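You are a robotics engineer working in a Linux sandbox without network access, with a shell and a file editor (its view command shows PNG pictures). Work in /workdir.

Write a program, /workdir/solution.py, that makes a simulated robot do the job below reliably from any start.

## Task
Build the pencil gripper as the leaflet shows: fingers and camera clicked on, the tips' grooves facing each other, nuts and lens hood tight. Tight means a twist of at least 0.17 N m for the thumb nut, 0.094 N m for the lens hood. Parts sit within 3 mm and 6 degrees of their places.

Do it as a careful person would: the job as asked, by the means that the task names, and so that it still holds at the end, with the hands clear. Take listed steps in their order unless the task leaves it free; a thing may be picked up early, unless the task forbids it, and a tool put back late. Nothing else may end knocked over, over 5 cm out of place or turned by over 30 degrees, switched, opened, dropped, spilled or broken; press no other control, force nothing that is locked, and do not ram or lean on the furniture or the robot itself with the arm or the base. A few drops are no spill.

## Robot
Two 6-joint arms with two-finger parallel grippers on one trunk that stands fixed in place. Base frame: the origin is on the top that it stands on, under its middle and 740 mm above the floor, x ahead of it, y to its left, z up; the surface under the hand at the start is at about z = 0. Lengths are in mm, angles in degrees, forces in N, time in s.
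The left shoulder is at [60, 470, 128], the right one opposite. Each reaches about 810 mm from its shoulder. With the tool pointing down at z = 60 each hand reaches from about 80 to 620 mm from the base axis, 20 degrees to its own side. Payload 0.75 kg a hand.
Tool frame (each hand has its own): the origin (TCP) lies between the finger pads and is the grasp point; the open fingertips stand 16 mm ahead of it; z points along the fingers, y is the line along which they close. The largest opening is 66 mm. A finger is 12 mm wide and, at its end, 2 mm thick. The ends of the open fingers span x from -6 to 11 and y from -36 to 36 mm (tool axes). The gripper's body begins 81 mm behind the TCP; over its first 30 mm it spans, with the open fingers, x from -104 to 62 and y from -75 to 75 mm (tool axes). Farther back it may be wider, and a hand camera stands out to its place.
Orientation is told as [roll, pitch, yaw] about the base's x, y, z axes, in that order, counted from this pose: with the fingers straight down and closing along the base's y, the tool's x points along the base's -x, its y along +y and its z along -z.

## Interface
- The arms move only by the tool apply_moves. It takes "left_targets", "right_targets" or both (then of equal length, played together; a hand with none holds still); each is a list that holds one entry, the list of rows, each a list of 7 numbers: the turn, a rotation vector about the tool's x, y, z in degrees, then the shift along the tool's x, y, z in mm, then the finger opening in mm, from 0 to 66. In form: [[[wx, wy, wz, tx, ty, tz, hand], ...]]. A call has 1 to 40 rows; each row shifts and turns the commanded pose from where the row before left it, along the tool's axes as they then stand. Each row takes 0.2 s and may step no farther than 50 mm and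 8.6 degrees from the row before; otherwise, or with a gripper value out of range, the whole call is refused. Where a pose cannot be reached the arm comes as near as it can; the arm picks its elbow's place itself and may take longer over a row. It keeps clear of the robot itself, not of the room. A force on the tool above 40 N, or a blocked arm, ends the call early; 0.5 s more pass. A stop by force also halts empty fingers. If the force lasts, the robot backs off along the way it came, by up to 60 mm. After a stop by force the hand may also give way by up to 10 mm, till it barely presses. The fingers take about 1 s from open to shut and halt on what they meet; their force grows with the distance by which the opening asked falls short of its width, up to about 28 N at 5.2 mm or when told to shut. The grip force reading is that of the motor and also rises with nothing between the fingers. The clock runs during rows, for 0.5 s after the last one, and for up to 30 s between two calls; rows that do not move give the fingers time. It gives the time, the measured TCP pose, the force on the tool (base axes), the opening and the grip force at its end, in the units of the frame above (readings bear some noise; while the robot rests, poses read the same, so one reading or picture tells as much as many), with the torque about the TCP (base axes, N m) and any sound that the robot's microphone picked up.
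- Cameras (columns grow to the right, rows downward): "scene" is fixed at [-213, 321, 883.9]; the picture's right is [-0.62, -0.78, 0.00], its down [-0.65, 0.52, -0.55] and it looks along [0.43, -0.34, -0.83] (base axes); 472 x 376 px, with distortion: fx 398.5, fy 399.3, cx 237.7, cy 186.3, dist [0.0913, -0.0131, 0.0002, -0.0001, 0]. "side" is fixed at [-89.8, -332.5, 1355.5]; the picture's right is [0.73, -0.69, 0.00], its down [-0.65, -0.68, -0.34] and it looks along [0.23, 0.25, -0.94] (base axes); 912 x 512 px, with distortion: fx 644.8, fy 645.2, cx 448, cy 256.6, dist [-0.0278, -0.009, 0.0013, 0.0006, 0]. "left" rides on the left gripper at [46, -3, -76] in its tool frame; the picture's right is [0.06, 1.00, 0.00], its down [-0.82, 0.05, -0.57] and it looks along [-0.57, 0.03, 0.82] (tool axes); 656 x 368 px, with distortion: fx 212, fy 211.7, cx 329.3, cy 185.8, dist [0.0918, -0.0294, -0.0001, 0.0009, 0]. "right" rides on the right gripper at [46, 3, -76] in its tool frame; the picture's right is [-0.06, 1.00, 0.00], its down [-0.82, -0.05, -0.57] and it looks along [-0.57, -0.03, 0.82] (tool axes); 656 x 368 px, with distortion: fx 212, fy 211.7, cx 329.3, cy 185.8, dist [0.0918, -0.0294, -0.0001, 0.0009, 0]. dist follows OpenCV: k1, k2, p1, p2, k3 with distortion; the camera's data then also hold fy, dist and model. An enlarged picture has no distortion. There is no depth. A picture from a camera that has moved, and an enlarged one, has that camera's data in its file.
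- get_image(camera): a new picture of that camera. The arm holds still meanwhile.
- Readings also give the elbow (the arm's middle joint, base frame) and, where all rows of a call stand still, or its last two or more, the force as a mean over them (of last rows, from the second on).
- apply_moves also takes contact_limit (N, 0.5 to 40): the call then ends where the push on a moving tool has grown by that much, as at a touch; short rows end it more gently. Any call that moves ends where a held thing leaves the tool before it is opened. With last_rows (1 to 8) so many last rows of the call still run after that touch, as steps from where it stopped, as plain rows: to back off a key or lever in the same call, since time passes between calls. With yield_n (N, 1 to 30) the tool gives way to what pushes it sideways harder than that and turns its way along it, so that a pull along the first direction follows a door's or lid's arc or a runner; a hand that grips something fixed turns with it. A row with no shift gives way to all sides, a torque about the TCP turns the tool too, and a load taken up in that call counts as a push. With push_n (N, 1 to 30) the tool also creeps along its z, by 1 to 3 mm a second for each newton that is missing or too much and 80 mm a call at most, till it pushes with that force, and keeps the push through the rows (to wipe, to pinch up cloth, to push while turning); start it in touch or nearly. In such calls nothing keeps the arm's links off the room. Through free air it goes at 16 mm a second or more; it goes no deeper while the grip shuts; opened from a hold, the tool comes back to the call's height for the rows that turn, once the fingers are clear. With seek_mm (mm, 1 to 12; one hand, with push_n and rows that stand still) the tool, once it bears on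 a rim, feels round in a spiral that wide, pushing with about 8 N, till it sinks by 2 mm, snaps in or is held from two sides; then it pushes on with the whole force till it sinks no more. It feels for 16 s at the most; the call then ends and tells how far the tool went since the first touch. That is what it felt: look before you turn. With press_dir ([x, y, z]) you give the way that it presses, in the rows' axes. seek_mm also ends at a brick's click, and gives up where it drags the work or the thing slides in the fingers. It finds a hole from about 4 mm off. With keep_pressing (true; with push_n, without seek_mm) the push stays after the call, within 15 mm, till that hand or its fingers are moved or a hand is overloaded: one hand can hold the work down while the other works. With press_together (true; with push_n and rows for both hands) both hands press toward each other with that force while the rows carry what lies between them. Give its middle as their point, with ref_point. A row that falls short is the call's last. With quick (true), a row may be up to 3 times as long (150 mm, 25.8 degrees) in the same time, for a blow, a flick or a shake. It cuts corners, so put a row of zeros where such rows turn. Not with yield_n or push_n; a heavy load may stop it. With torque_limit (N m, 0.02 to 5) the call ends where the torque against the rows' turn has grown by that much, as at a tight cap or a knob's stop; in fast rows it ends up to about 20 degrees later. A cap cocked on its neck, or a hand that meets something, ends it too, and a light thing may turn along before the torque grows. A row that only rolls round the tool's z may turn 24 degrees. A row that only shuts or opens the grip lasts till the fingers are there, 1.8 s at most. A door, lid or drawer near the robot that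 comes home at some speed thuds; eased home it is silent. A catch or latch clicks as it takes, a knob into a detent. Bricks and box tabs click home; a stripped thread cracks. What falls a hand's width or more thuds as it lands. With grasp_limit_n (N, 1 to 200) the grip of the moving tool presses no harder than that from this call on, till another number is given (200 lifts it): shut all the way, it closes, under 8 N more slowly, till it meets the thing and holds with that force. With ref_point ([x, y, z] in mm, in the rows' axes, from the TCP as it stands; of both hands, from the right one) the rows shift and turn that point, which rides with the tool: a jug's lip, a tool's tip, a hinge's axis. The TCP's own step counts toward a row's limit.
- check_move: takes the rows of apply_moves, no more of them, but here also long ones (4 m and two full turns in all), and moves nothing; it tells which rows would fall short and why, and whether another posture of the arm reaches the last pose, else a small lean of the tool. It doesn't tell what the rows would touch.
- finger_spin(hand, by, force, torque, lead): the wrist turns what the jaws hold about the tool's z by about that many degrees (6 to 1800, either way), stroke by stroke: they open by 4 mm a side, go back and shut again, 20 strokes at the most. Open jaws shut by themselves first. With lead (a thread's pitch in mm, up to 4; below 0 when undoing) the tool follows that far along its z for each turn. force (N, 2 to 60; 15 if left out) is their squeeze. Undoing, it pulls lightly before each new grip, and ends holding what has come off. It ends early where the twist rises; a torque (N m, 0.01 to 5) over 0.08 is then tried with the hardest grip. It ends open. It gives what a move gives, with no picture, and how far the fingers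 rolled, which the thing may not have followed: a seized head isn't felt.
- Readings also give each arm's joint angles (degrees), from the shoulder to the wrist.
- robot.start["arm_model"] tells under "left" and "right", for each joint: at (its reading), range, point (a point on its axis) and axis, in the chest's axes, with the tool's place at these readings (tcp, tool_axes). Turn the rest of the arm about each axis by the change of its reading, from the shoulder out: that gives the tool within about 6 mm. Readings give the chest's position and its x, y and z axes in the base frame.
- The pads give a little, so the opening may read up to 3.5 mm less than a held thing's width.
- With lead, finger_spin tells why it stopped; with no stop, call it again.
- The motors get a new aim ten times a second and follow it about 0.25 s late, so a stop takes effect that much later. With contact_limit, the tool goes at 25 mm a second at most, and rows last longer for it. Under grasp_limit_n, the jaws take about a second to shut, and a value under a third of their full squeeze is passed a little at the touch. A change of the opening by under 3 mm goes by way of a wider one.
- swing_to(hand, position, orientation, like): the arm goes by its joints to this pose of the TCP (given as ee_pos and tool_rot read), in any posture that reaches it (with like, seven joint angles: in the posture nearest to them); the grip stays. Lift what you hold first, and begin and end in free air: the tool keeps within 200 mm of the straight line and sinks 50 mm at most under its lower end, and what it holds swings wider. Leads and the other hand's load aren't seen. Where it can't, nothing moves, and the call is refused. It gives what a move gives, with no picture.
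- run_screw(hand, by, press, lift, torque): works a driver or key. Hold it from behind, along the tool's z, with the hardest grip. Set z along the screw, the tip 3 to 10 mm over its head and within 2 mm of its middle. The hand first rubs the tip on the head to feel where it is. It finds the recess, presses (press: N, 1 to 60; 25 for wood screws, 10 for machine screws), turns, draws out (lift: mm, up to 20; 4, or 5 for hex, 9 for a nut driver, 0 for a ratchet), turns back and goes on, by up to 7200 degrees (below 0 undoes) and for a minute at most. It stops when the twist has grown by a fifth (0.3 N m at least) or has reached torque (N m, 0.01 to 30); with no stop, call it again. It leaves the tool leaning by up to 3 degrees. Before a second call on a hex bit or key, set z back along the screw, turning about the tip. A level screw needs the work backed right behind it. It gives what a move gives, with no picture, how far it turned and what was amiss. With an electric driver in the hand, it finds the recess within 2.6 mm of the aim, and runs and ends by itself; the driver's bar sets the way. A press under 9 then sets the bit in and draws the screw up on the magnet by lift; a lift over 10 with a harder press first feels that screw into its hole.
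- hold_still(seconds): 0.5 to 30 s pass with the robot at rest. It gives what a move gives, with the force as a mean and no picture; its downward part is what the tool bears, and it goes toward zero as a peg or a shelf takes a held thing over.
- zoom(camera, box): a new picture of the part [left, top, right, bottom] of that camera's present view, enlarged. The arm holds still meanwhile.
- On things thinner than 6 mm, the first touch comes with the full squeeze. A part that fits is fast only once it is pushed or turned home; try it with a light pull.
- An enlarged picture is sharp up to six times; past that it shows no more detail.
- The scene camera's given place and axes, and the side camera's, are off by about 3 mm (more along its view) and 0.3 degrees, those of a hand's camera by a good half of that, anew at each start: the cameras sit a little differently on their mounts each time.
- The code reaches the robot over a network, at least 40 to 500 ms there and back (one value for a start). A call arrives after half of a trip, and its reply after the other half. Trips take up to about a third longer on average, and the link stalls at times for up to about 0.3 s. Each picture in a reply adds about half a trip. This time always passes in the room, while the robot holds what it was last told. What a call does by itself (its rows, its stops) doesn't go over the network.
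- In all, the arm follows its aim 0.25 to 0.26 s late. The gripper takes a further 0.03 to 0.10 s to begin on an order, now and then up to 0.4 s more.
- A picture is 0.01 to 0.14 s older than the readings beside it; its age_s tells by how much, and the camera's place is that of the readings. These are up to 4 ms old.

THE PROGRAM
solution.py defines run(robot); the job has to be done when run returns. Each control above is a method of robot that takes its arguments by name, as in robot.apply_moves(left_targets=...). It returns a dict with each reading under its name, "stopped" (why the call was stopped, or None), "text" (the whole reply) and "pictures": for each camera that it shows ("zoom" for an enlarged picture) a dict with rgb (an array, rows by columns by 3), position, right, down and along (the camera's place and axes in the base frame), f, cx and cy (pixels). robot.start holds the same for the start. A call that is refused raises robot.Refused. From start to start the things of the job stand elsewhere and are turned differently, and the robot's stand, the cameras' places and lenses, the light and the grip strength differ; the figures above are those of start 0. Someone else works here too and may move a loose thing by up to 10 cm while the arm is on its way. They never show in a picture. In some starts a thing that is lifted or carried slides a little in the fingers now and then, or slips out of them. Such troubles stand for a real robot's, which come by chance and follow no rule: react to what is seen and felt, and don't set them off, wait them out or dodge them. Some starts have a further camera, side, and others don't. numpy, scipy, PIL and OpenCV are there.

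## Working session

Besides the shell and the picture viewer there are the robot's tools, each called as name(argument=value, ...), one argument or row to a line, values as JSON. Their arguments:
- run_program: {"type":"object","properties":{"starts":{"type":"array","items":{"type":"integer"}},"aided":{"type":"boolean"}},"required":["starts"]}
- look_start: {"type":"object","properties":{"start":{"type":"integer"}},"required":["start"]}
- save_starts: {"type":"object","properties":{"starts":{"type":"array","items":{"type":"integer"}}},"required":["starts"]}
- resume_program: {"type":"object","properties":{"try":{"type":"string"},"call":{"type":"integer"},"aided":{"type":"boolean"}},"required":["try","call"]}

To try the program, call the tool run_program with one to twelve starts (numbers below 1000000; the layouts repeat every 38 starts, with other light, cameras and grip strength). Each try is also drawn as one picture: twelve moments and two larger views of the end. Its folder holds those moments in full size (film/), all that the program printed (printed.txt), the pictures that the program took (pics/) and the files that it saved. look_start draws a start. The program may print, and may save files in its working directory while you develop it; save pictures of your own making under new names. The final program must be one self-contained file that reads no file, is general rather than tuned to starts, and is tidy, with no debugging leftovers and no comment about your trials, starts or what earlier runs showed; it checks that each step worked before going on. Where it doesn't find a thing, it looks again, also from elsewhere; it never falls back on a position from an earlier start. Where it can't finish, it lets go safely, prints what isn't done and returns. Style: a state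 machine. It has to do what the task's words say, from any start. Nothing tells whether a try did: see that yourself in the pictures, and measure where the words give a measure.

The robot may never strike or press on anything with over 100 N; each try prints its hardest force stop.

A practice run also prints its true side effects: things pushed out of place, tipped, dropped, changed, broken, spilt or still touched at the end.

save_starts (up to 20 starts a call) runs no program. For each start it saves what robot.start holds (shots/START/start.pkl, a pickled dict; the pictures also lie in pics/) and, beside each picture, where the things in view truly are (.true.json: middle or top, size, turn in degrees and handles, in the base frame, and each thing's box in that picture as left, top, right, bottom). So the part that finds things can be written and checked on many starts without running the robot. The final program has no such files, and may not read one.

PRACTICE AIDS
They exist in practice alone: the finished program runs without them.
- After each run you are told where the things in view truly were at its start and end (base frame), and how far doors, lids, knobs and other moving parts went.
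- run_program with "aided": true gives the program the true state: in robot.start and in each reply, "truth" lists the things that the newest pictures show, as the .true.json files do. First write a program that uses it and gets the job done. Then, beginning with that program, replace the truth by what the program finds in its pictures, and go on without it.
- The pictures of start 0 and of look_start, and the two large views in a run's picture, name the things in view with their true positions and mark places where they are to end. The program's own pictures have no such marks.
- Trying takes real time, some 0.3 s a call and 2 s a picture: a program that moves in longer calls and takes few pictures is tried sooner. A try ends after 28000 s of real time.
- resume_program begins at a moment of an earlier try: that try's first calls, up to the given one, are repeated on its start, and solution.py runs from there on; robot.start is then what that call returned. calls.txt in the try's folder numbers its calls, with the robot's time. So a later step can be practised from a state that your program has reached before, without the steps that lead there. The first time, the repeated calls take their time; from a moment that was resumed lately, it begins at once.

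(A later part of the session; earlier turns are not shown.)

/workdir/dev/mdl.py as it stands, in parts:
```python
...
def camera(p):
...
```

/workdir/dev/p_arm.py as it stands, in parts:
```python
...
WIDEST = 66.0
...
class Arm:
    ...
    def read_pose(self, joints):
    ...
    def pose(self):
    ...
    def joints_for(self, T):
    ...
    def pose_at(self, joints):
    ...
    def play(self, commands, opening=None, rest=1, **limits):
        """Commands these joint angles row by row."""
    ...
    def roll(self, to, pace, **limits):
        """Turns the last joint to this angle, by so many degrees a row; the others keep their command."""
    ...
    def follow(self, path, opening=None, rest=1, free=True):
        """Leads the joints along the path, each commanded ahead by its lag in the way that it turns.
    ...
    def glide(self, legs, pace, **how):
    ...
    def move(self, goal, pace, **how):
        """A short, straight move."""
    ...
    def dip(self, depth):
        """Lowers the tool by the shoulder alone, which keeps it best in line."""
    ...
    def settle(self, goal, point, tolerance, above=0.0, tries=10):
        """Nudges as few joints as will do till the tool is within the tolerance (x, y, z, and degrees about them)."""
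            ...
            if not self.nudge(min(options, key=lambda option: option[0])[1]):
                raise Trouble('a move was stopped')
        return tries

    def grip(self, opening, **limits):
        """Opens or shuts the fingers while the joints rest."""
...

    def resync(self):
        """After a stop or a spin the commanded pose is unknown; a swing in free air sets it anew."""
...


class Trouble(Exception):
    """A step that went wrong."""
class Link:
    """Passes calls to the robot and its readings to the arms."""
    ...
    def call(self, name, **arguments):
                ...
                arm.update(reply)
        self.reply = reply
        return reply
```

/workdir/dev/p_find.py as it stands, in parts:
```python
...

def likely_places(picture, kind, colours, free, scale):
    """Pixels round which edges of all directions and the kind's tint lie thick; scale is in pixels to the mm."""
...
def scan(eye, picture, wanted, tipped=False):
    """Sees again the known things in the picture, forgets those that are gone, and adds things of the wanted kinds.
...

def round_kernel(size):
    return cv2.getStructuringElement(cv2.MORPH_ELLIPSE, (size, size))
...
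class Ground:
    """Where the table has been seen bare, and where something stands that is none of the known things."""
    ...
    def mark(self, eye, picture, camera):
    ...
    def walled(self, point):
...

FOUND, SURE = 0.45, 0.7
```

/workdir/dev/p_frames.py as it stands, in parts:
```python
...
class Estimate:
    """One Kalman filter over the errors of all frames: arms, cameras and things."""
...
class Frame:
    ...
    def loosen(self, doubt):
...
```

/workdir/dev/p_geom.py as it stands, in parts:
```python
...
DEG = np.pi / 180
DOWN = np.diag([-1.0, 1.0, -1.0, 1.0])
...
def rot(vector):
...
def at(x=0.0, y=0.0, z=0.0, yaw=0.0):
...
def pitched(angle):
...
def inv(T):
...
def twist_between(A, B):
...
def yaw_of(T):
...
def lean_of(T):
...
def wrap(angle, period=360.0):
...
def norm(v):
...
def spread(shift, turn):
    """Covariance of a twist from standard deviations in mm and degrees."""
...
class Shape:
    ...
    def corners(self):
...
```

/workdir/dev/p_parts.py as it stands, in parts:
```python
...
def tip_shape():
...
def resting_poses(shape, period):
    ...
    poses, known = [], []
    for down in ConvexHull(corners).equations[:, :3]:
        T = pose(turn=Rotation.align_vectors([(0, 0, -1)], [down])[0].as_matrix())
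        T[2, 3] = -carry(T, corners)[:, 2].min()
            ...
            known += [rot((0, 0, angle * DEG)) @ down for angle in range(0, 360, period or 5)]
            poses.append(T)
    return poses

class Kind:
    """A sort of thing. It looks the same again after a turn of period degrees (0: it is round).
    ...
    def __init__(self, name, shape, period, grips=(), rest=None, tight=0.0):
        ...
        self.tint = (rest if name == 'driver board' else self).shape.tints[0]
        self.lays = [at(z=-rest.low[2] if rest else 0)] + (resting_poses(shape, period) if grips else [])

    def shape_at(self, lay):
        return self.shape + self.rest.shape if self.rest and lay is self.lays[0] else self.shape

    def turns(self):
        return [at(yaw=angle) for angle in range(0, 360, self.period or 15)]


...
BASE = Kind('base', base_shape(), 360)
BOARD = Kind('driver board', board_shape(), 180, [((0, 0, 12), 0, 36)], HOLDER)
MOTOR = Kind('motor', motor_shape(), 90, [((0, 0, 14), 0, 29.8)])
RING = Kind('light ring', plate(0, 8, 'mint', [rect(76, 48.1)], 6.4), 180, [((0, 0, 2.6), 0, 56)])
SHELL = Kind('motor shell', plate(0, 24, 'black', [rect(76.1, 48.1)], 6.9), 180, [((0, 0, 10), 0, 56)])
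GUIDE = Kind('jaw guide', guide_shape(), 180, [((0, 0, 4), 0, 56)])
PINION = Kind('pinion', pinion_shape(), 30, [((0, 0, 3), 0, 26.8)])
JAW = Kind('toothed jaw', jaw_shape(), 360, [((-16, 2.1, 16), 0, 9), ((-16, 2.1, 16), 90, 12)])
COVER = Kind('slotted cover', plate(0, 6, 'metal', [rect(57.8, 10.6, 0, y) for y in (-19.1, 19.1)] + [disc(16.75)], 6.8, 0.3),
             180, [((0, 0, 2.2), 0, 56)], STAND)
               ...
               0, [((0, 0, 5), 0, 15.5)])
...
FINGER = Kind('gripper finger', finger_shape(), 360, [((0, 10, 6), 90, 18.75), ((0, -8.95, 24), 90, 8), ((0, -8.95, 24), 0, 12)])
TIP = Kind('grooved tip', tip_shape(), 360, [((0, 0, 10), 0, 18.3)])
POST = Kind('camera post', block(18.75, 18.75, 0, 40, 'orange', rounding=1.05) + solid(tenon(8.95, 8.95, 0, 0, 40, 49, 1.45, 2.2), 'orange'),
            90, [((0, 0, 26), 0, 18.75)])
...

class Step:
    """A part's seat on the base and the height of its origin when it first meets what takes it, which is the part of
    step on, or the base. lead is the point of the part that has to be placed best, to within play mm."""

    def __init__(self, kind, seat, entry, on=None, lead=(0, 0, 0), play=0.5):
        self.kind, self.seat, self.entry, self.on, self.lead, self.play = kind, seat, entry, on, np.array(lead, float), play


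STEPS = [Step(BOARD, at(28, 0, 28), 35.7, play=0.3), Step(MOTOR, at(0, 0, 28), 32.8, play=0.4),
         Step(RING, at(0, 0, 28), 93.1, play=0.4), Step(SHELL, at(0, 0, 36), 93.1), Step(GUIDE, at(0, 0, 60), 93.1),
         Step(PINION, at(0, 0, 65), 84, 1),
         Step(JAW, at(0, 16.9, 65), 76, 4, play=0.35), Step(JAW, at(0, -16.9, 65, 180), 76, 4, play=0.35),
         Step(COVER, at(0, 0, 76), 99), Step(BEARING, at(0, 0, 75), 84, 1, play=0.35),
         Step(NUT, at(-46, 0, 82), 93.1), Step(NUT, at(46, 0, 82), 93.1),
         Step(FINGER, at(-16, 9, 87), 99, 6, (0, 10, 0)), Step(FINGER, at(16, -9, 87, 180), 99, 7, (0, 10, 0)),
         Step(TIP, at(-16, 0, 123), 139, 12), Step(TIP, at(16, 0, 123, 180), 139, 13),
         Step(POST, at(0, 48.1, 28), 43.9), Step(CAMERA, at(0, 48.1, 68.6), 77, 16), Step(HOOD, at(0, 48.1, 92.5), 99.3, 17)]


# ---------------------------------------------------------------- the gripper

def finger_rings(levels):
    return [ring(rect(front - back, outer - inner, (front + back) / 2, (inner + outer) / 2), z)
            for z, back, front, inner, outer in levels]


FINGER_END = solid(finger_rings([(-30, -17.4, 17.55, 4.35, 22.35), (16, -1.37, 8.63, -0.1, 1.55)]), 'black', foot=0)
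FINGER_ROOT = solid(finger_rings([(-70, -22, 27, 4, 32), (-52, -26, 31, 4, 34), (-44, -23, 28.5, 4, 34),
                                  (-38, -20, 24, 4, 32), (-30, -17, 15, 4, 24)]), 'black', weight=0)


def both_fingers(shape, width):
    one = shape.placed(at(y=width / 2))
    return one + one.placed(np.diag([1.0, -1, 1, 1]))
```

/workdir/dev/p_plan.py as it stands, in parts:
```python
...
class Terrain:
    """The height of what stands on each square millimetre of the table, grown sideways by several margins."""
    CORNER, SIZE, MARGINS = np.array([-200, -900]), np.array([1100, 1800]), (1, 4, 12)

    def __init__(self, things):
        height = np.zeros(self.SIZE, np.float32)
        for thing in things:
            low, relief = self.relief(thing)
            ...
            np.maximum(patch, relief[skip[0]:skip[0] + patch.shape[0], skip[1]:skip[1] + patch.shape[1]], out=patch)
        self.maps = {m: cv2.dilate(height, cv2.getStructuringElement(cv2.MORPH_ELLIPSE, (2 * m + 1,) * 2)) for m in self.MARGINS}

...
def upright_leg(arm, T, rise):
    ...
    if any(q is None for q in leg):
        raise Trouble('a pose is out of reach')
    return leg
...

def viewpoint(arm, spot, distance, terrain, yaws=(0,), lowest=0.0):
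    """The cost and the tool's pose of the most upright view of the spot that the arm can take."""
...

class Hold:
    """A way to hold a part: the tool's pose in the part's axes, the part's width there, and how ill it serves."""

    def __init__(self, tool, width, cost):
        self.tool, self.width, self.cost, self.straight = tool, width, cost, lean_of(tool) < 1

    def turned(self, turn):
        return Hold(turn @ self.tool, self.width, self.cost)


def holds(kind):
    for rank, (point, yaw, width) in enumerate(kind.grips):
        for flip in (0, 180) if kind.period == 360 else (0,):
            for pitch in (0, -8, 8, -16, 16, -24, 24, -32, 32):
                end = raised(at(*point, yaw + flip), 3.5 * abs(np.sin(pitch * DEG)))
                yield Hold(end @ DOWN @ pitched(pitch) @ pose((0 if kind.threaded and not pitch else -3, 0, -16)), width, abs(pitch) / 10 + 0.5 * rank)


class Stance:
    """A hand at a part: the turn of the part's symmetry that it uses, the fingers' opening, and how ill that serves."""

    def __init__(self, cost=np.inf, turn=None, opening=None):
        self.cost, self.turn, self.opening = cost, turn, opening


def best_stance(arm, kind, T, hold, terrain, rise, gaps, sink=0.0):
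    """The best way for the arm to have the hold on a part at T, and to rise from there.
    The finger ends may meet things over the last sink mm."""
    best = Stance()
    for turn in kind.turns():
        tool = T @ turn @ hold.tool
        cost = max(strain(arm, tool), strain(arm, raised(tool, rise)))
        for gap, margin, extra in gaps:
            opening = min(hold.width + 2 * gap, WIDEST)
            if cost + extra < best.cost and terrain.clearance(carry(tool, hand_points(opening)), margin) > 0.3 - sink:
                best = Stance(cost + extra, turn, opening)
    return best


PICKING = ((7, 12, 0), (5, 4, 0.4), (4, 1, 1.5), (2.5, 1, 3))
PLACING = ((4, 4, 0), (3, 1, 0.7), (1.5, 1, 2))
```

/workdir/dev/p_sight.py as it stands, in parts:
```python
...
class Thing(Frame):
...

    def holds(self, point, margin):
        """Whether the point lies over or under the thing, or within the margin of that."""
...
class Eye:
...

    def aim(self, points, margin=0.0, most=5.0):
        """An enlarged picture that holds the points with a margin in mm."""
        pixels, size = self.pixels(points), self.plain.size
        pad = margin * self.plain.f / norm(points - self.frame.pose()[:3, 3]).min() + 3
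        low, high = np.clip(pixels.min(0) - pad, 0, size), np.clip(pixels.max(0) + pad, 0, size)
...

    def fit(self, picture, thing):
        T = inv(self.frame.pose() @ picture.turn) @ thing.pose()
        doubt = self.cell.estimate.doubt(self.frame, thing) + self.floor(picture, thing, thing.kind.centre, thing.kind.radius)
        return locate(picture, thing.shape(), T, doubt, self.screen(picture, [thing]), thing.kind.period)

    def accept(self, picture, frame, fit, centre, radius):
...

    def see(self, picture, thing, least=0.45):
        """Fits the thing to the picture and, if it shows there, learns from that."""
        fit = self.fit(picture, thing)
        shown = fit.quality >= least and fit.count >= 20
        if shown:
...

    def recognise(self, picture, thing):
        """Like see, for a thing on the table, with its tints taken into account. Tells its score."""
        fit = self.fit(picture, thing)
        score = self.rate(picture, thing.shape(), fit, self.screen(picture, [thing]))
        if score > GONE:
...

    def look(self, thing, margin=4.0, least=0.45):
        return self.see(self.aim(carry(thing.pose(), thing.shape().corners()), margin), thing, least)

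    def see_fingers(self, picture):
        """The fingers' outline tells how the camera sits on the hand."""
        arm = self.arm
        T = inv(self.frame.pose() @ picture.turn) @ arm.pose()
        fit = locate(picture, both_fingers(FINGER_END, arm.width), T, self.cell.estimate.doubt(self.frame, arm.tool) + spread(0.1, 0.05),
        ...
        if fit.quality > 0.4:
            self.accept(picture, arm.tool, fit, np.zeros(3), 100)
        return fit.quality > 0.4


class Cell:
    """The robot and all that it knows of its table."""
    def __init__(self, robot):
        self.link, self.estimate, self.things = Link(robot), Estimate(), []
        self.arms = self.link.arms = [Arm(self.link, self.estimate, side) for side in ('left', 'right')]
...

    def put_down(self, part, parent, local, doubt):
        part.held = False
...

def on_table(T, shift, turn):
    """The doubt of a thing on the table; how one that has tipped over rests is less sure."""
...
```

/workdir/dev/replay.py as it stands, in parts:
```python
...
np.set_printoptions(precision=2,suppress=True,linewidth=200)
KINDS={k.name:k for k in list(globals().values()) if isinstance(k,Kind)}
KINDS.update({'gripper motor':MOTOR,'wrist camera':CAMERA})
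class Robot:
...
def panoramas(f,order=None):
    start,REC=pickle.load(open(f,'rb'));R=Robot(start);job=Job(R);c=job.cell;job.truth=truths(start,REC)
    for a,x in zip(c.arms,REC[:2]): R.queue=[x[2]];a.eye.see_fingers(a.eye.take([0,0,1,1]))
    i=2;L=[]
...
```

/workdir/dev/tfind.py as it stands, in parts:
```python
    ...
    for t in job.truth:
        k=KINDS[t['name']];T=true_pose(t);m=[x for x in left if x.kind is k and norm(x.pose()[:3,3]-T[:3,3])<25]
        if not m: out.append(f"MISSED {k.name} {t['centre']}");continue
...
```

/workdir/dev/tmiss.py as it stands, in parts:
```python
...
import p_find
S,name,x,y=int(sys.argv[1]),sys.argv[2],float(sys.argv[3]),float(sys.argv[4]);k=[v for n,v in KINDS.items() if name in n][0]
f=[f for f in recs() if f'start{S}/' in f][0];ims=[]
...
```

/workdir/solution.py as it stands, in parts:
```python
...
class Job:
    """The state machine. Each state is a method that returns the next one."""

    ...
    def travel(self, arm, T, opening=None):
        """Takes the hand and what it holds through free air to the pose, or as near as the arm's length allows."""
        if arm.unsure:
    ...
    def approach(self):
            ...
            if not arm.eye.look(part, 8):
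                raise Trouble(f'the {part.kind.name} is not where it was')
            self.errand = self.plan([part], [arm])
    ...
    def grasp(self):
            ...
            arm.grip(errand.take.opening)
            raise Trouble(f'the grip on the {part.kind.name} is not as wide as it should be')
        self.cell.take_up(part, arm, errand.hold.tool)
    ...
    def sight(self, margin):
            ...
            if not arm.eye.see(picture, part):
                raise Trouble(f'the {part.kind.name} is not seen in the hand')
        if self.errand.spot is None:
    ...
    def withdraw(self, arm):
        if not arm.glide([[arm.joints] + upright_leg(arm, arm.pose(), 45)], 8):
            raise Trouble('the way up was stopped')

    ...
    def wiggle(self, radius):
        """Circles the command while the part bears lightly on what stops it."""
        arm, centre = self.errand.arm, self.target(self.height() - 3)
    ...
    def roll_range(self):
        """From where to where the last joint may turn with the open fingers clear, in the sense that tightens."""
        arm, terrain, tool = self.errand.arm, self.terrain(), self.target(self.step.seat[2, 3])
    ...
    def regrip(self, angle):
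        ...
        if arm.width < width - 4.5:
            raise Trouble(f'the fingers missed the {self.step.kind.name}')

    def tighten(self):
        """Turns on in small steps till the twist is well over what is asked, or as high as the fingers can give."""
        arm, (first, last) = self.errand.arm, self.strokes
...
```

```bash
cd /workdir/dev; cp p_job.py old_job.txt; python - <<'E'
s=open('p_plan.py').read()
s=s[:s.index('class Hold:')]+'''class Hold:
    """A way to hold a part: the tool's pose in the part's axes, the part's width there, and how ill it serves."""

    def __init__(self, tool, width, cost):
        self.tool, self.width, self.cost = tool, width, cost
        self.straight = lean_of(tool) < 3 and tool[2, 2] < 0 and norm(carry(tool, (0, 0, 12))[:2]) < 2.5

    def turned(self, turn):
        return Hold(turn @ self.tool, self.width, self.cost)


def holds(kind):
    for rank, (point, yaw, width) in enumerate(kind.grips):
        for flip in (0, 180) if kind.period == 360 else (0,):
            for pitch in (*range(-170, -30, 10), *range(-32, 33, 8), *range(40, 181, 10)):
                ends = pose((0 if kind.threaded and not pitch else -3, 0, -11 - 3.5 * abs(np.sin(pitch * DEG))))
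                yield Hold(raised(at(*point, yaw + flip), 5) @ DOWN @ pitched(pitch) @ ends, width, 0.5 * rank)


class Stance:
    """A hand at a part: the turn of the part's symmetry that it uses, the fingers' opening, and how ill that serves."""

    def __init__(self, cost=np.inf, turn=np.eye(4), opening=None):
        self.cost, self.turn, self.opening = cost, turn, opening


class Errand:
    """An arm takes a part and brings it to its seat, or to a spot on the table where it can be taken better."""

    def __init__(self, cost, arm, part, hold, take, put, spot):
        self.cost, self.arm, self.part, self.take, self.put, self.spot = cost, arm, part, take, put, spot
        self.hold, self.turn = hold.turned(take.turn), put.turn @ inv(take.turn)

    def grasp_pose(self):
        return self.part.pose() @ self.hold.tool


# The gaps beside the part, the margins round the fingers, and how ill those serve.
PICKING = ((7, 12, 0), (5, 4, 0.4), (4, 1, 1.5), (2.5, 1, 3))
PLACING = ((4, 4, 0), (3, 1, 0.7), (1.5, 1, 2))
RELAY_COST = 3.0


class Planner:
    """Finds the least ill way of a part to its seat, by spots on the table if need be. Shunned tool poses cost more."""

    def __init__(self, cell, step, seat, shunned, part, hold=None):
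        self.arms, self.kind, self.shunned, self.part = cell.arms, step.kind, shunned, part
        self.terrain, self.holds = terrain_of(cell, part), [*holds(step.kind), *([hold] if hold else [])]
        self.onward = {}
        for (arm, each), put in self.stances(seat, step.entry + 6, PLACING, step.sink).items():
            if each.straight or not step.kind.threaded:
                self.onward[arm, each] = put.cost + max(0, lean_of(each.tool) - 34) / 2, None, put
        if hold:
            self.takes = {(arm, hold): Stance(0) for arm in self.arms if arm.tool is part.parent}
        else:
            self.takes = self.stances(part.pose(), 20, PICKING, keep_near=0.5)

    def stances(self, T, rise, gaps, sink=0.0, keep_near=0.0):
        """For each arm and hold, the best way to have it on the part at T, and to rise from there.
        The finger ends may meet things over the last sink mm."""
        found = {}
        for hold in self.holds:
            for turn in self.kind.turns:
                tool = T @ turn @ hold.tool
                if tool[2, 2] > -0.6 or abs(tool[2, 1]) > 0.2:
                    continue
                for arm in self.arms:
                    best = found.get((arm, hold), Stance())
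                    cost = lean_of(tool) / 20 + strain(arm, tool)
                    if cost < best.cost:
                        cost += (max(0, strain(arm, raised(tool, rise)) - strain(arm, tool))
                                 + keep_near * (1 - nearness(raised(tool, 45), arm.pose()))
                                 + sum(5 * nearness(tool, pose) for who, pose in self.shunned if who is arm))
                    for gap, margin, extra in gaps:
                        opening = min(hold.width + 2 * gap, WIDEST)
                        if cost + extra < best.cost and self.terrain.clearance(carry(tool, hand_points(opening)), margin) > 0.3 - sink:
                            best = found[arm, hold] = Stance(cost + extra, turn, opening)
        return found

    def spots(self):
        """For one free place after the other, the ways in which the part can be laid there."""
        kind, tipped = self.kind, self.part.pose()[2, 2] < 0.9
        lays = [at()] * (kind is not BOARD) + [lay for lay in kind.lays[1:] if tipped and abs(lay[2, 2]) < 0.5]
        taken = []
        for place in sorted(lattice((90, -350), (440, 350), 25), key=lambda place: norm((place - (170, 0)) * (0.6, 1))):
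            spots = [at(*place, 0, yaw) @ at(*-carry(lay, kind.centre)[:2]) @ lay
                     for lay in lays for yaw in range(0, 360 if lean_of(lay) > 1 else kind.period or 1, 30)]
            spots = [T for T in spots if self.terrain.clearance(carry(T, lattice(kind.low - 6, kind.high + 6, 12)) * (1, 1, 0), 12) >= 0]
            if spots and all(norm(place - other) > 30 for other in taken):
                taken.append(place)
                yield [(T, self.stances(T, 20, PICKING)) for T in spots]

    def best(self):
        errands = [Errand(hold.cost + take.cost + cost, arm, self.part, hold, take, put, spot)
                   for (arm, hold), take in self.takes.items() if (arm, hold) in self.onward
                   for cost, spot, put in [self.onward[arm, hold]]]
        return min(errands, key=lambda errand: errand.cost, default=None)

    def errand(self):
        if not self.takes or not self.onward:
            return None
        enough = RELAY_COST + 0.7 + min(take.cost for take in self.takes.values()) + min(each[0] for each in self.onward.values())
        known, more = [], self.spots()
        for tried in range(25):
            if self.best() and self.best().cost < enough + 0.2 * tried ** 2:
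                break
            known += next(more, [])
            for spot, stances in 3 * known:
                rest = RELAY_COST + min((stance.cost + hold.cost + self.onward[arm, hold][0] for (arm, hold), stance in stances.items()
                                         if (arm, hold) in self.onward), default=np.inf)
                for key, stance in stances.items():
                    if stance.cost + rest < self.onward.get(key, [np.inf])[0]:
                        self.onward[key] = stance.cost + rest, spot, stance
        return self.best()


def nearness(A, B):
    """One for the same pose, fading as the two differ."""
    off = twist_between(A, B)
    return np.exp(-(norm(off[:3]) / 30) ** 2 - (norm(off[3:]) / (20 * DEG)) ** 2)


def terrain_of(cell, without=None):
    return Terrain([thing for thing in cell.things if thing is not without and not thing.held], cell.ground)
'''
s=s.replace('''    CORNER, SIZE, MARGINS = np.array([-200, -900]), np.array([1100, 1800]), (1, 4, 12)

    def __init__(self, things):
        height = np.zeros(self.SIZE, np.float32)
''','''    CORNER, SIZE, MARGINS = Ground.CORNER, Ground.SIZE, (1, 4, 12)

    def __init__(self, things, ground):
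        height = np.kron(ground.height, np.ones((ground.STEP,) * 2)).astype(np.float32)
''').replace("cv2.dilate(height, cv2.getStructuringElement(cv2.MORPH_ELLIPSE, (2 * m + 1,) * 2))","cv2.dilate(height, round_kernel(2 * m + 1))")
open('p_plan.py','w').write(s)

s=open('p_parts.py').read()
s=s.replace('''    def turns(self):
        return [at(yaw=angle) for angle in range(0, 360, self.period or 15)]
''','').replace('''        self.lays = [at(''','''        self.turns = [at(yaw=angle) for angle in range(0, 360, period or 15)]
        self.lays = [at(''').replace("else self.shape\n\n\n\n","else self.shape\n\n\n")
s=s.replace('''    for down in ConvexHull(corners).equations[:, :3]:
        T = pose(''','''    for down in ConvexHull(corners).equations[:, :3]:
        T = pose(''')
s=s.replace('''            poses.append(T)
''','''            poses.append(T if period else T @ at(yaw=-np.arctan2(down[1], down[0]) / DEG).T)
''')
s=s.replace("TIP = Kind('grooved tip', tip_shape(), 360, [((0, 0, 10), 0, 18.3)])","TIP = Kind('grooved tip', tip_shape(), 360, [((0, 0, 10), 0, 18.3), ((0, 0, 7), 90, 14.6)])")
a=s.index('class Step:');b=s.index('# ---------------------------------------------------------------- the gripper')
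s=s[:a]+'''class Step:
    """A part's seat on the base. It first meets what takes it entry mm above that, and comes to bear bears mm above it.
    What takes it is the part of step on, or the base. lead is the point of the part that has to be placed best,
    to within play mm. The finger ends may meet the assembly over the last sink mm."""

    def __init__(self, kind, seat, entry, on=None, lead=(0, 0, 0), play=0.5, bears=0.0, sink=0.0, clicks=False):
        self.kind, self.seat, self.entry, self.on, self.lead = kind, seat, entry, on, np.array(lead, float)
        self.play, self.bears, self.sink, self.clicks = play, bears, sink, clicks


STEPS = [Step(BOARD, at(28, 0, 28), 7.7, play=0.3),
         Step(MOTOR, at(0, 0, 28), 4.8, play=0.4),
         Step(RING, at(0, 0, 28), 65.1, play=0.4),
         Step(SHELL, at(0, 0, 36), 57.1),
         Step(GUIDE, at(0, 0, 60), 33.1),
         Step(PINION, at(0, 0, 65), 19, on=1),
         Step(JAW, at(0, 16.9, 65), 11, on=4, play=0.35),
         Step(JAW, at(0, -16.9, 65, 180), 11, on=4, play=0.35),
         Step(COVER, at(0, 0, 76), 23),
         Step(BEARING, at(0, 0, 75), 9, on=1, play=0.35, bears=3.5, sink=3),
         Step(NUT, at(-46, 0, 82), 11.1, bears=6),
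         Step(NUT, at(46, 0, 82), 11.1, bears=6),
         Step(FINGER, at(-16, 9, 87), 12, on=6, lead=(0, 10, 0), bears=1, clicks=True),
         Step(FINGER, at(16, -9, 87, 180), 12, on=7, lead=(0, 10, 0), bears=1, clicks=True),
         Step(TIP, at(-16, 0, 123), 16, on=12),
         Step(TIP, at(16, 0, 123, 180), 16, on=13),
         Step(POST, at(0, 48.1, 28), 15.9),
         Step(CAMERA, at(0, 48.1, 68.6), 8.4, on=16, bears=1, clicks=True),
         Step(HOOD, at(0, 48.1, 92.5), 6.8, on=17, bears=3)]
KINDS = [BASE, *dict.fromkeys(step.kind for step in STEPS)]


'''+s[b:]
open('p_parts.py','w').write(s)

s=open('p_sight.py').read()
s=s.replace('''    def fit(self, picture, thing):
        T = inv(self.frame.pose() @ picture.turn) @ thing.pose()
        doubt = self.cell.estimate.doubt(self.frame, thing) + self.floor(picture, thing, thing.kind.centre, thing.kind.radius)
        return locate(picture, thing.shape(), T, doubt, self.screen(picture, [thing]), thing.kind.period)
''','''    def fit(self, picture, thing, looser=0.0, turn=np.eye(4)):
        T = inv(self.frame.pose() @ picture.turn) @ thing.pose() @ turn
        doubt = self.cell.estimate.doubt(self.frame, thing) + self.floor(picture, thing, thing.kind.centre, thing.kind.radius)
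        return locate(picture, thing.shape(), T, doubt + looser, self.screen(picture, [thing]), thing.kind.period)

    def refit(self, picture, thing, looser, turns=()):
        """The fit where the thing is expected, unless a looser or a turned one is clearly better; then it is loosened."""
        fit = self.fit(picture, thing)
        other, turn = max(((self.fit(picture, thing, looser, turn), turn) for turn in (np.eye(4), *turns)), key=lambda each: each[0].quality)
        if other.quality < fit.quality + 0.05:
            return fit
        thing.put(thing.parent, thing.local @ turn, looser)
        return other
''')
s=s.replace('''    def see(self, picture, thing, least=0.45):
        """Fits the thing to the picture and, if it shows there, learns from that."""
        fit = self.fit(picture, thing)
''','''    def see(self, picture, thing, least=0.45, fit=None):
        """Fits the thing to the picture and, if it shows there, learns from that."""
        fit = fit or self.fit(picture, thing)
''')
s=s.replace('''    def recognise(self, picture, thing):
        """Like see, for a thing on the table, with its tints taken into account. Tells its score."""
        fit = self.fit(picture, thing)
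''','''    def recognise(self, picture, thing, fit=None):
        """Like see, for a thing on the table, with its tints taken into account. Tells its score."""
        fit = fit or self.fit(picture, thing)
''')
s=s.replace('''    def look(self, thing, margin=4.0, least=0.45):
        return self.see(self.aim(carry(thing.pose(), thing.shape().corners()), margin), thing, least)

''','')
s=s.replace('''    def aim(self, points, margin=0.0, most=5.0):
        """An enlarged picture that holds the points with a margin in mm."""
        pixels, size = self.pixels(points), self.plain.size
''','''    def aim(self, thing, margin, most=5.0):
        """An enlarged picture that holds the thing with a margin in mm."""
        points = carry(thing.pose(), thing.shape().corners())
        pixels, size = self.pixels(points), self.plain.size
''')
cell=s[s.index('class Cell:'):s.index('def on_table(')]
s=s.replace(cell,'')
open('p_sight.py','w').write(s)
cell=cell.replace("self.link, self.estimate, self.things = Link(robot), Estimate(), []","self.link, self.estimate, self.ground, self.things = Link(robot), Estimate(), Ground(), []")
cell=cell[:cell.index("    def put_down")].rstrip()+'\n'
s=open('p_find.py').read()
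s=s.replace("FOUND, SURE = 0.45, 0.7\n",cell).replace("def likely_places(","FOUND, SURE = 0.45, 0.7\n\n\ndef likely_places(")
open('p_find.py','w').write(s)

s=open('p_arm.py').read()
s=s.replace('''        self.reply = reply
        return reply''','''        self.clicks += 'snap' in reply['text'] or 'click' in reply['text']
        return reply''')
s=s.replace('''    def resync(self):''','''    def reaches(self, T):
        """Whether the robot itself lets the tool go from here to T."""
        step = twist_between(self.command, self.read_pose(self.joints_for(T)))
        reply = self.link.call('check_move', **{self.side + '_targets': [[[*map(float, step[3:] / DEG), *map(float, step[:3]), self.opening]]]})
        return self.side + ' hand would fall short' not in reply

    def resync(self):''')
open('p_arm.py','w').write(s)
E
cat > p_job.py <<'E'
from p_plan import *

# ---------------------------------------------------------------- the job

PATIENCE = 10
ROWS = (300, 420, 180, 540, 60)


class Job:
    """The state machine. Each state is a method that returns the next one."""

    def __init__(self, robot):
        self.cell = Cell(robot)
        self.base, self.mounted, self.errand = None, [], None
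        self.begin_step()

    def run(self):
        state = self.survey
        while state is not None:
            try:
                state = state()
            except (Trouble, self.cell.link.robot.Refused) as trouble:
                state = self.recover(trouble)

    # ---- helpers

    def begin_step(self):
        self.troubles, self.shunned, self.refuted, self.last_seen = 0, [], [], np.array([ROWS[0], 0.0])

    @property
    def step(self):
        return STEPS[len(self.mounted)]

    def needed(self, kind):
        return 1 if kind is BASE else sum(step.kind is kind for step in STEPS[len(self.mounted):])

    def loose(self, kind):
        return sorted((thing for thing in self.cell.lying() if thing.kind is kind), key=lambda thing: -thing.score)

    def forget(self, part):
        self.last_seen = part.pose()[:2, 3]
        self.refuted.append((part.kind, self.last_seen))
        self.cell.things.remove(part)
        part.held = False

    def prune(self):
        """Keeps the best sightings of each kind, but no poor one that was refuted or lies on the leaflet."""
        for kind in KINDS:
            things = self.loose(kind)
            kept = [thing for thing in things if thing.score > SURE or not (
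                self.cell.ground.walled(thing.pose()[:2, 3])
                or any(other is kind and norm(place - thing.pose()[:2, 3]) < 15 for other, place in self.refuted))]
            self.cell.things = [thing for thing in self.cell.things if thing not in things or thing in kept[:self.needed(kind)]]

    def seat(self):
        """Where the part of this step belongs, going by how the parts that take it have come to sit."""
        step = self.step
        seat = step.seat
        if step.on is not None:
            mouth = at(*step.lead[:2], step.entry)
            found = self.mounted[step.on].local @ inv(STEPS[step.on].seat) @ seat @ mouth
            seat = at(*found[:2, 3], seat[2, 3] + step.entry, yaw_of(seat if step.kind is PINION else found)) @ inv(mouth)
        if step.kind is JAW:
            pinion = next(part for part in self.mounted if part.kind is PINION).local
            seat = seat @ at(x=(inv(seat) @ pinion)[0, 3] - PITCH_RADIUS * wrap(yaw_of(pinion), 30) * DEG)
        return self.base.pose() @ seat

    def place(self):
        """Where the errand's part is to end."""
        return (self.seat() if self.errand.spot is None else self.errand.spot) @ self.errand.turn

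    def target(self, height):
        """The tool's pose that has the held part this high over its place."""
        return raised(self.place(), height) @ inv(self.errand.part.local)

    def height(self):
        lead = self.step.lead
        return carry(self.errand.part.pose(), lead)[2] - carry(self.place(), lead)[2]

    def plan(self, parts, hold=None):
        errands = [Planner(self.cell, self.step, self.seat(), self.shunned, part, hold).errand() for part in parts]
        if not any(errands):
            raise Trouble(f'no way was found to take the {self.step.kind.name} to its seat')
        self.errand = min(filter(None, errands), key=lambda errand: errand.cost)

    def travel(self, arm, T, opening=None):
        """Takes the hand and what it holds through free air to the pose, or as near as the arm's length allows."""
        if arm.unsure:
            arm.resync()
        goal = joints_near(arm, T)
        if goal is None:
            raise Trouble('a pose is out of reach')
        points = [hand_points(arm.width), hand_points(arm.width if opening is None else opening)]
        points += [carry(thing.local, lattice(thing.kind.low, thing.kind.high, 12)) for thing in self.cell.things if thing.parent is arm.tool]
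        legs = route(arm, goal, terrain_of(self.cell), np.concatenate(points))
        if not (arm.glide(legs, 28, opening=opening, rest=2) if legs else arm.play([], opening, rest=3)):
            raise Trouble('a move was stopped')

    def rise(self, arm, height):
        if not arm.glide([[arm.joints] + upright_leg(arm, arm.pose(), height)], 8):
            raise Trouble('the way up was stopped')

    def park(self, *arms):
        for arm in arms:
            home = at(380, -440 * arm.sign, 285) @ DOWN
            if norm(arm.pose()[:3, 3] - home[:3, 3]) > 30:
                self.travel(arm, home)

    def clear_for(self, arm):
        self.park(*(other for other in self.cell.arms if other is not arm))

    def watch(self, arm, spot, distance, **how):
        """Brings the arm's camera over the spot, if it can."""
        T = viewpoint(arm, np.array(spot), distance, terrain_of(self.cell), **how)
        if T is not None:
            self.clear_for(arm)
            self.travel(arm, T, WIDEST)
        return T is not None

    def missing(self):
        return [kind for kind in KINDS if sum(thing.score > SURE for thing in self.loose(kind)) < self.needed(kind)]

    def holding(self):
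        arm = self.errand.arm
        arm.grip(0)
        return arm.width > self.errand.hold.width - 4.5

    # ---- finding the parts

    def survey(self):
        """Both hands pass over their sides of the table."""
        cell, views = self.cell, []
        for arm in cell.arms:
            arm.eye.see_fingers()
            self.travel(arm, raised(arm.pose(), max(0, 285 - arm.pose()[2, 3])))
        for arm in cell.arms:
            for x in ROWS:
                if self.watch(arm, (x, -230 * arm.sign, 0), 380, lowest=275):
                    views.append((arm, arm.joints, arm.eye.panorama()))
                    scan(arm.eye, views[-1][2], self.missing())
        self.prune()
        for arm, joints, picture in views:
            cell.ground.mark(arm.eye, picture, arm.pose_at(joints) @ arm.camera.local @ picture.turn)
        self.prune()
        return self.choose

    def search(self):
        """Looks for what is needed next, however it lies, beginning where it was last seen."""
        kind, (x, y) = self.step.kind if self.base else BASE, self.last_seen
        spots = [(x + dx, y) for dx in (0, -110, 110)]
        spots += sorted(((x, y) for x in (0, *ROWS) for y in (-400, -230, -60, 60, 230, 400)), key=lambda spot: norm((spot - self.last_seen) * (1, 0.4)))
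        for x, y in spots:
            arm = self.cell.arms[int(y < 0)]
            if self.watch(arm, (x, -arm.sign * np.clip(abs(y), 60, 400), 0), 380, lowest=275):
                picture = arm.eye.panorama()
                scan(arm.eye, picture, [each for each in self.missing() if each is kind or not self.loose(each)], tipped=True)
                self.prune()
                self.cell.ground.mark(arm.eye, picture, arm.camera.pose() @ picture.turn)
                if self.loose(kind):
                    return self.choose
        self.troubles = PATIENCE
        raise Trouble(f'the {kind.name} was not found')

    def calibrate(self):
        """Each hand looks at the base from two sides, which shows how its arm's readings err."""
        base = self.loose(BASE)[0]
        for arm in self.cell.arms[::-1]:
            for yaw, distance in ((0, 240), (90 * arm.sign, 200)):
                if self.watch(arm, carry(base.pose(), (0, 0, 40)), distance, yaw=yaw):
                    if not arm.eye.see(arm.eye.aim(base, 20), base):
                        self.forget(base)
                        raise Trouble('the base is not where it seemed to be')
        self.base = base
        return self.choose

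    # ---- taking a part

    def choose(self):
        self.errand = None
        if len(self.mounted) == len(STEPS) or self.troubles > PATIENCE:
            return self.finish
        if self.base is None:
            return self.calibrate if self.loose(BASE) else self.search
        if not self.loose(self.step.kind):
            return self.search
        self.plan(self.loose(self.step.kind))
        return self.approach

    def approach(self):
        """Looks at the part from close by, till the hand is over the place where it is best taken."""
        for _ in range(4):
            arm, part, aim = self.errand.arm, self.errand.part, self.errand.grasp_pose()
            self.clear_for(arm)
            self.travel(arm, raised(aim, 45), WIDEST)
            if not confirm(arm.eye, part):
                self.forget(part)
                raise Trouble(f'the {part.kind.name} is not where it was')
            self.plan([part])
            if self.errand.arm is arm and nearness(aim, self.errand.grasp_pose()) > 0.4:
                if arm.reaches(self.errand.grasp_pose()):
                    return self.grasp
                break
        self.shunned.append((arm, aim))
        raise Trouble(f'the hand does not get to the {part.kind.name}')

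    def grasp(self):
        errand = self.errand
        arm, part, tool = errand.arm, errand.part, errand.grasp_pose()
        down = upright_leg(arm, raised(tool, -5), 45)[::-1]
        if not (arm.glide([[arm.joints, down[0]]], 8, opening=errand.take.opening, rest=3) and arm.glide([down], 8)):
            raise Trouble(f'the way down to the {part.kind.name} was stopped')
        arm.settle(tool, carry(tool, (0, 0, 16)), (1.0, 1.0, 1.2, 2, 2, 2), tries=6)
        if not self.holding() or arm.width > errand.hold.width + 1.5:
            raise Trouble(f'the grip on the {part.kind.name} is not as wide as it should be')
        self.cell.take_up(part, arm, errand.hold.tool)
        self.rise(arm, 22)
        return self.carry

    def sight(self, margin):
        """Looks at the held part, which may have slid, and at what takes it."""
        arm, part = self.errand.arm, self.errand.part
        picture = arm.eye.aim(part, margin)
        part.loosen(in_hand(part, 0.15, 0.4))
        if not arm.eye.see(picture, part, fit=arm.eye.refit(picture, part, in_hand(part, 4, 10))):
            raise Trouble(f'the {part.kind.name} is not seen in the hand')
        if self.errand.spot is None:
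            plates = [thing for thing in self.mounted if thing.kind in (RING, SHELL, GUIDE, COVER)]
            for thing in dict.fromkeys([self.base] + plates[-1:] + ([] if self.step.on is None else [self.mounted[self.step.on]])):
                arm.eye.see(picture, thing, 0.5)

    def carry(self):
        errand, at_seat = self.errand, self.errand.spot is None
        self.travel(errand.arm, self.target(self.step.entry + 14 if at_seat else 20))
        self.sight(45 if at_seat else 15)
        slid = twist_between(errand.hold.tool, inv(errand.part.local))
        if norm(slid[:3]) > 3 or norm(slid[3:]) > 4 * DEG:
            return self.rethink
        return self.align if at_seat else self.set_down

    def rethink(self):
        """Plans anew with the part as it now sits in the hand."""
        part = self.errand.part
        self.plan([part], Hold(inv(part.local), self.errand.hold.width, 0))
        return self.carry

    def set_down(self):
        errand = self.errand
        arm, part = errand.arm, errand.part
        arm.move(self.target(3), 6)
        arm.move(self.target(-2), 3, rest=3, free=False)
        shift = carry(part.pose(), part.kind.centre) - carry(self.place(), part.kind.centre)
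        arm.grip(errand.put.opening)
        part.put_down(None, at(*shift[:2]) @ self.place(), on_table(self.place(), 1.5, 3))
        self.rise(arm, 45)
        return self.choose

    # ---- mounting it

    def align(self):
        arm, step = self.errand.arm, self.step
        tolerance = (step.play, step.play, 2.5, 1.0, 1.0, 0.45 if step.kind.radius > 30 else 1.0)
        if not arm.move(self.target(step.entry + 6), 5):
            raise Trouble('a move was stopped')
        for attempt in range(4):
            goal = self.target(step.entry - 0.5)
            if not arm.settle(goal, carry(goal @ self.errand.part.local, step.lead), tolerance, 5.5) and attempt:
                break
            self.sight(12)
        return self.insert

    def lower(self, height):
        if not self.errand.arm.move(self.target(height), 4, rest=3, free=False) and not self.holding():
            raise Trouble(f'the {self.step.kind.name} has left the hand')

    def insert(self):
        """Lowers the part till it bears; where it catches on the way, it is wiggled."""
        arm, step, stalls = self.errand.arm, self.step, 0
        self.clicks = self.cell.link.clicks
        arm.dip(self.height() - step.entry + 3)
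        if self.height() > step.entry - 1:
            arm.dip(3)
        while self.height() > step.bears + 1.2:
            before = self.height()
            self.lower(max(before - 8, step.bears - 4 - 2 * stalls))
            if before - self.height() < 0.4:
                stalls += 1
                if stalls > 3:
                    raise Trouble(f'the {step.kind.name} does not go in')
                self.wiggle(1.0 + stalls)
        return self.press

    def wiggle(self, radius):
        """Circles the command while the part bears lightly on what stops it."""
        arm, centre = self.errand.arm, self.target(self.height() - 3)
        angles = np.linspace(0, 4 * np.pi, 17)
        path = [arm.joints_for(pose(radius * np.sin(t / 4) * np.array([np.cos(t), np.sin(t), 0])) @ centre) for t in angles]
        arm.follow([q for q in path if q is not None], rest=3, free=False)

    def press(self):
        """Presses the part home, and one that clicks harder and harder till it does."""
        step = self.step
        for depth in (5, 8, 11, 14, 17):
            self.lower(self.height() - depth)
            if not step.clicks or self.cell.link.clicks > self.clicks:
                return self.screw if step.kind.threaded else self.release
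        raise Trouble(f'the {step.kind.name} does not click')

    def screwing_pose(self):
        """The tool on the thread's axis, turned as it is now."""
        arm = self.errand.arm
        return at(*self.seat()[:3, 3], yaw_of(arm.pose() @ DOWN)) @ at(z=self.step.kind.grips[0][0][2] + 17) @ DOWN

    def roll_range(self):
        """From where to where the last joint may turn with the open fingers clear, in the sense that tightens."""
        arm, terrain, tool = self.errand.arm, terrain_of(self.cell), self.screwing_pose()
        here, points = arm.joints[5], hand_points(self.errand.hold.width + 8)
        for margin in (4, 1):
            ends = []
            for way in (-arm.sign, arm.sign):
                angle = here
                while abs(angle + 5 * way) < 160 and terrain.clearance(carry(tool @ at(yaw=arm.sign * (angle + 5 * way - here)), points), margin) > -1:
                    angle += 5 * way
                ends.append(angle)
            if abs(ends[1] - ends[0]) >= 45:
                break
        return ends

    def regrip(self, angle):
        arm, width = self.errand.arm, self.errand.hold.width
        arm.play([], width + 8, rest=3)
        arm.roll(angle, 22)
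        arm.play([], 0, rest=3)
        if arm.width < width - 4.5:
            raise Trouble(f'the fingers missed the {self.step.kind.name}')

    def screw(self):
        """Starts the thread, centres the hand on it, and runs the part down stroke by stroke till the twist rises."""
        arm, step = self.errand.arm, self.step
        first, last = self.strokes = self.roll_range()
        arm.grip(0)
        arm.roll(last, 10, torque_limit=0.08)
        arm.grip(self.errand.hold.width + 8)
        self.errand.part.put_down(self.base, inv(self.base.pose()) @ self.seat(), SEATED)
        goal = self.screwing_pose()
        arm.settle(goal, carry(goal, (0, 0, 12)), (0.8, 0.8, 1.5, 1.5, 1.5, 10), tries=5)
        arm.grip(self.errand.hold.width + 8)
        self.idle_twists, self.turned = [], 0.0
        return self.run_down

    def run_down(self):
        arm, (first, last) = self.errand.arm, self.strokes
        while self.turned < 12 * 360:
            self.regrip(first)
            self.turned += max(abs(last - first), 20)
            if not arm.roll(last, 10, torque_limit=0.08):
                return self.tighten
            self.idle_twists.append(arm.twist)
        raise Trouble(f'the {self.step.kind.name} does not come tight')

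    def tighten(self):
        """Turns on in small steps till the twist is well over what is asked, or as high as the fingers can give."""
        arm, (first, last), tight = self.errand.arm, self.strokes, self.step.kind.tight
        friction = np.clip(np.median(self.idle_twists or [0.05]), 0, 0.15)
        for _ in range(4):
            self.regrip(first)
            twists = []
            for angle in np.linspace(first, first + arm.sign * min(75, abs(last - first)), int(min(75, abs(last - first)) / 3) + 1)[1:]:
                arm.roll(angle, 4)
                twists.append(arm.twist - friction)
                if len(twists) > 2 and np.mean(twists[-3:]) > 1.2 * tight + 0.035:
                    return self.release
            if np.mean(twists[-5:]) < 0.4 * tight:
                return self.run_down
        if np.mean(twists[-5:]) < tight:
            raise Trouble(f'the fingers slip on the {self.step.kind.name}')
        return self.release

    def release(self):
        errand = self.errand
        errand.arm.grip(errand.put.opening)
        errand.part.put_down(self.base, inv(self.base.pose()) @ self.seat(), SEATED)
        self.rise(errand.arm, 45)
        return self.verify

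    def verify(self):
        arm, part = self.errand.arm, self.errand.part
        self.travel(arm, arm.pose(), WIDEST)
        picture = arm.eye.aim(part, 20)
        arm.eye.see(picture, self.base, 0.5)
        seen = arm.eye.see(picture, part, 0.35, arm.eye.refit(picture, part, spread([3, 3, 6], [5, 5, 10])))
        self.mounted.append(part)
        self.begin_step()
        return self.choose

    # ---- trouble and the end

    def recover(self, trouble):
        print(trouble)
        self.troubles += 1
        if self.troubles > PATIENCE + 3:
            return self.report
        return self.choose if self.errand is None else self.back_off

    def back_off(self):
        """Lifts the hand clear. With the part still in it, it tries again; else the part is looked for."""
        errand = self.errand
        arm, part = errand.arm, errand.part
        if part.held and self.holding():
            self.rise(arm, max(10, self.step.entry + 14 - self.height()) if errand.spot is None else 20)
            if self.troubles % 3:
                return self.carry
            self.shunned.append((arm, self.target(0)))
            return self.rethink
        if part.held or part.parent is self.base:
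            self.forget(part)
        arm.grip(max(arm.width, errand.hold.width + 5))
        self.rise(arm, 45)
        return self.choose

    def finish(self):
        self.park(*self.cell.arms)
        return self.report

    def report(self):
        left = [step.kind.name for step in STEPS[len(self.mounted):]]
        print('not mounted: ' + ', '.join(left) if left else 'the gripper is built')


PITCH_RADIUS, SEATED = 12.0, spread([0.7, 0.7, 1.5], [1.0, 1.0, 1.5])


def run(robot):
    Job(robot).run()
E
python - <<'E'
s=open('p_sight.py').read()
s=s.replace('''    def holds(self, point, margin):''','''    def put_down(self, parent, local, doubt):
        self.held = False
        self.put(parent, local, doubt)

    def holds(self, point, margin):''')
s=s.replace('''    def see_fingers(self, picture):
        """The fingers' outline tells how the camera sits on the hand."""
        arm = self.arm
''','''    def see_fingers(self):
        """The fingers' outline tells how the camera sits on the hand."""
        arm, picture = self.arm, self.take([200, 95, 456, 239])
''').replace('''            self.accept(picture, arm.tool, fit, np.zeros(3), 100)
        return fit.quality > 0.4
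''','''            self.accept(picture, arm.tool, fit, np.zeros(3), 100)
''')
open('p_sight.py','w').write(s)
s=open('p_find.py').read()
s=s.replace('''def round_kernel(''','''def confirm(eye, part):
    """Looks closely at a part on the table and at its neighbours. Tells whether it is there, be it turned about."""
    kind, picture = part.kind, eye.aim(part, 22)
    about = [pose(kind.centre) @ at(yaw=180) @ pose(-kind.centre)] if kind.period == 360 and lean_of(part.pose()) < 10 else []
    if eye.recognise(picture, part, eye.refit(picture, part, on_table(part.pose(), 6, 10), about)) < FOUND:
        return False
    for thing in eye.cell.lying():
        if thing is not part and thing.kind is not BASE and eye.in_view(picture, thing) > 0.6:
            eye.recognise(picture, thing)
    return True


def round_kernel(''')
open('p_find.py','w').write(s)
s=open('p_plan.py').read()
a=s.index('def viewpoint(');b=s.index('class Hold:')
s=s[:a]+'''def viewpoint(arm, spot, distance, terrain, yaw=0, lowest=0.0):
    """The tool's pose for the most upright view of the spot that the arm can take, if any."""
    options, points = [], hand_points(WIDEST)
    for lean, tilt in lattice((-42, -30), (42, 30), 6):
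        T = at(yaw=yaw) @ pose(turn=rot((tilt * DEG, 0, 0))) @ DOWN @ pitched(lean)
        slant = np.arccos(-T[2, :3] @ SIGHT) / DEG
        options.append(((slant / 15) ** 2 + (tilt / 15) ** 2, pose(spot - carry(T, LENS + distance * SIGHT)) @ T))
    least, best = np.inf, None
    for cost, T in sorted(options, key=lambda option: option[0]):
        if cost < least and T[2, 3] >= lowest:
            cost += strain(arm, T)
            if cost < least and terrain.clearance(carry(T, points), 12) > 25:
                least, best = cost, T
    return best


'''+s[b:]
open('p_plan.py','w').write(s)
s=open('replay.py').read()
s=s.replace("KINDS={k.name:k for k in list(globals().values()) if isinstance(k,Kind)}\nKINDS.update","KN={k.name:k for k in KINDS}\nKN.update").replace("KINDS[t['name']]","KN[t['name']]").replace("a.eye.see_fingers(a.eye.take([0,0,1,1]))","a.eye.see_fingers()")
open('replay.py','w').write(s)
E
sed -i "s/KINDS\[t\['name'\]\]/KN[t['name']]/" tfind.py cstat.py; sed -i 's/KINDS.items/KN.items/' tmiss.py; python -c "
from p_job import *
for k in KINDS: print(k.name,[(round(float(np.degrees(np.arccos(l[2,2])))),np.round(-l[2,:3],2).tolist(),round(float(carry(l,k.centre)[2]),1)) for l in k.lays[1:]])"
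```

```text
base []
driver board [(90, [-0.0, -1.0, -0.0], 18.0), (0, [-0.0, -0.0, -1.0], 13.0), (180, [0.0, -0.0, 1.0], 13.0), (90, [-1.0, 0.02, 0.0], 3.0)]
motor [(0, [-0.0, -0.0, -1.0], 28.0), (90, [0.0, 1.0, -0.0], 14.9), (180, [0.0, -0.0, 1.0], 28.0)]
light ring [(90, [0.0, 1.0, -0.0], 28.0), (90, [1.0, -0.0, -0.0], 55.0), (90, [0.89, -0.45, -0.0], 58.9), (0, [-0.0, -0.0, -1.0], 4.0), (180, [0.0, -0.0, 1.0], 4.0)]
motor shell [(90, [0.0, 1.0, -0.0], 28.0), (90, [-1.0, -0.0, -0.0], 55.0), (0, [-0.0, -0.0, -1.0], 12.0), (90, [0.89, -0.45, -0.0], 58.9), (180, [0.0, -0.0, 1.0], 12.0)]
jaw guide [(90, [0.0, 1.0, -0.0], 28.0), (90, [1.0, -0.0, -0.0], 55.0), (90, [0.89, -0.45, -0.0], 58.9), (0, [-0.0, -0.0, -1.0], 8.0), (180, [0.0, -0.0, 1.0], 8.0)]
pinion [(90, [1.0, -0.0, -0.0], 13.4), (90, [-0.71, -0.71, -0.0], 13.8), (0, [-0.0, -0.0, -1.0], 5.0), (180, [0.0, -0.0, 1.0], 5.0)]
toothed jaw [(90, [-1.0, -0.0, -0.0], 32.0), (0, [-0.0, -0.0, -1.0], 17.0), (90, [-0.0, -1.0, -0.0], 6.6), (115, [-0.91, -0.0, 0.42], 26.1), (90, [1.0, -0.0, -0.0], 32.0), (151, [0.49, -0.0, 0.87], 9.3), (90, [0.0, 1.0, -0.0], 6.6)]
slotted cover [(90, [0.0, 1.0, -0.0], 28.0), (90, [1.0, -0.0, -0.0], 55.0), (90, [0.89, 0.45, -0.0], 58.9), (90, [0.89, -0.45, -0.0], 58.9), (0, [-0.0, -0.0, -1.0], 3.0), (180, [0.0, -0.0, 1.0], 3.0)]
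ball bearing [(90, [1.0, -0.0, 0.0], 7.7), (0, [-0.0, -0.0, -1.0], 4.8), (180, [0.0, -0.0, 1.0], 4.8)]
thumb nut [(68, [0.93, 0.0, -0.38], 10.9), (0, [-0.0, -0.0, -1.0], 12.0), (90, [1.0, 0.0, -0.0], 11.8), (180, [-0.0, 0.0, 1.0], 12.0)]
gripper finger [(94, [0.98, -0.17, 0.07], 8.3), (94, [-0.98, -0.17, 0.07], 8.3), (90, [0.0, 1.0, -0.0], 17.4), (0, [-0.0, -0.0, -1.0], 26.0), (122, [0.0, 0.85, 0.53], 9.7), (90, [-0.0, -1.0, -0.0], 17.4)]
grooved tip [(89, [0.0, 1.0, -0.01], 9.2), (89, [-1.0, -0.0, -0.01], 7.3), (90, [1.0, -0.0, -0.0], 7.3), (0, [-0.0, -0.0, -1.0], 15.0), (89, [-0.0, -1.0, -0.01], 9.2), (180, [0.0, -0.0, 1.0], 15.0)]
camera post [(0, [-0.0, -0.0, -1.0], 24.5), (90, [0.0, 1.0, -0.0], 9.4), (180, [0.0, -0.0, 1.0], 24.5)]
camera [(143, [0.6, -0.0, 0.8], 15.2), (151, [-0.43, 0.22, 0.88], 15.8), (151, [0.22, -0.43, 0.88], 15.8), (90, [-0.0, -1.0, -0.0], 14.0), (90, [-0.71, 0.71, 0.0], 18.0), (0, [-0.0, -0.0, -1.0], 15.3), (180, [0.0, -0.0, 1.0], 15.3)]
lens hood [(90, [1.0, -0.0, -0.0], 10.9), (0, [-0.0, -0.0, -1.0], 7.0), (180, [-0.0, -0.0, 1.0], 7.0)]
```

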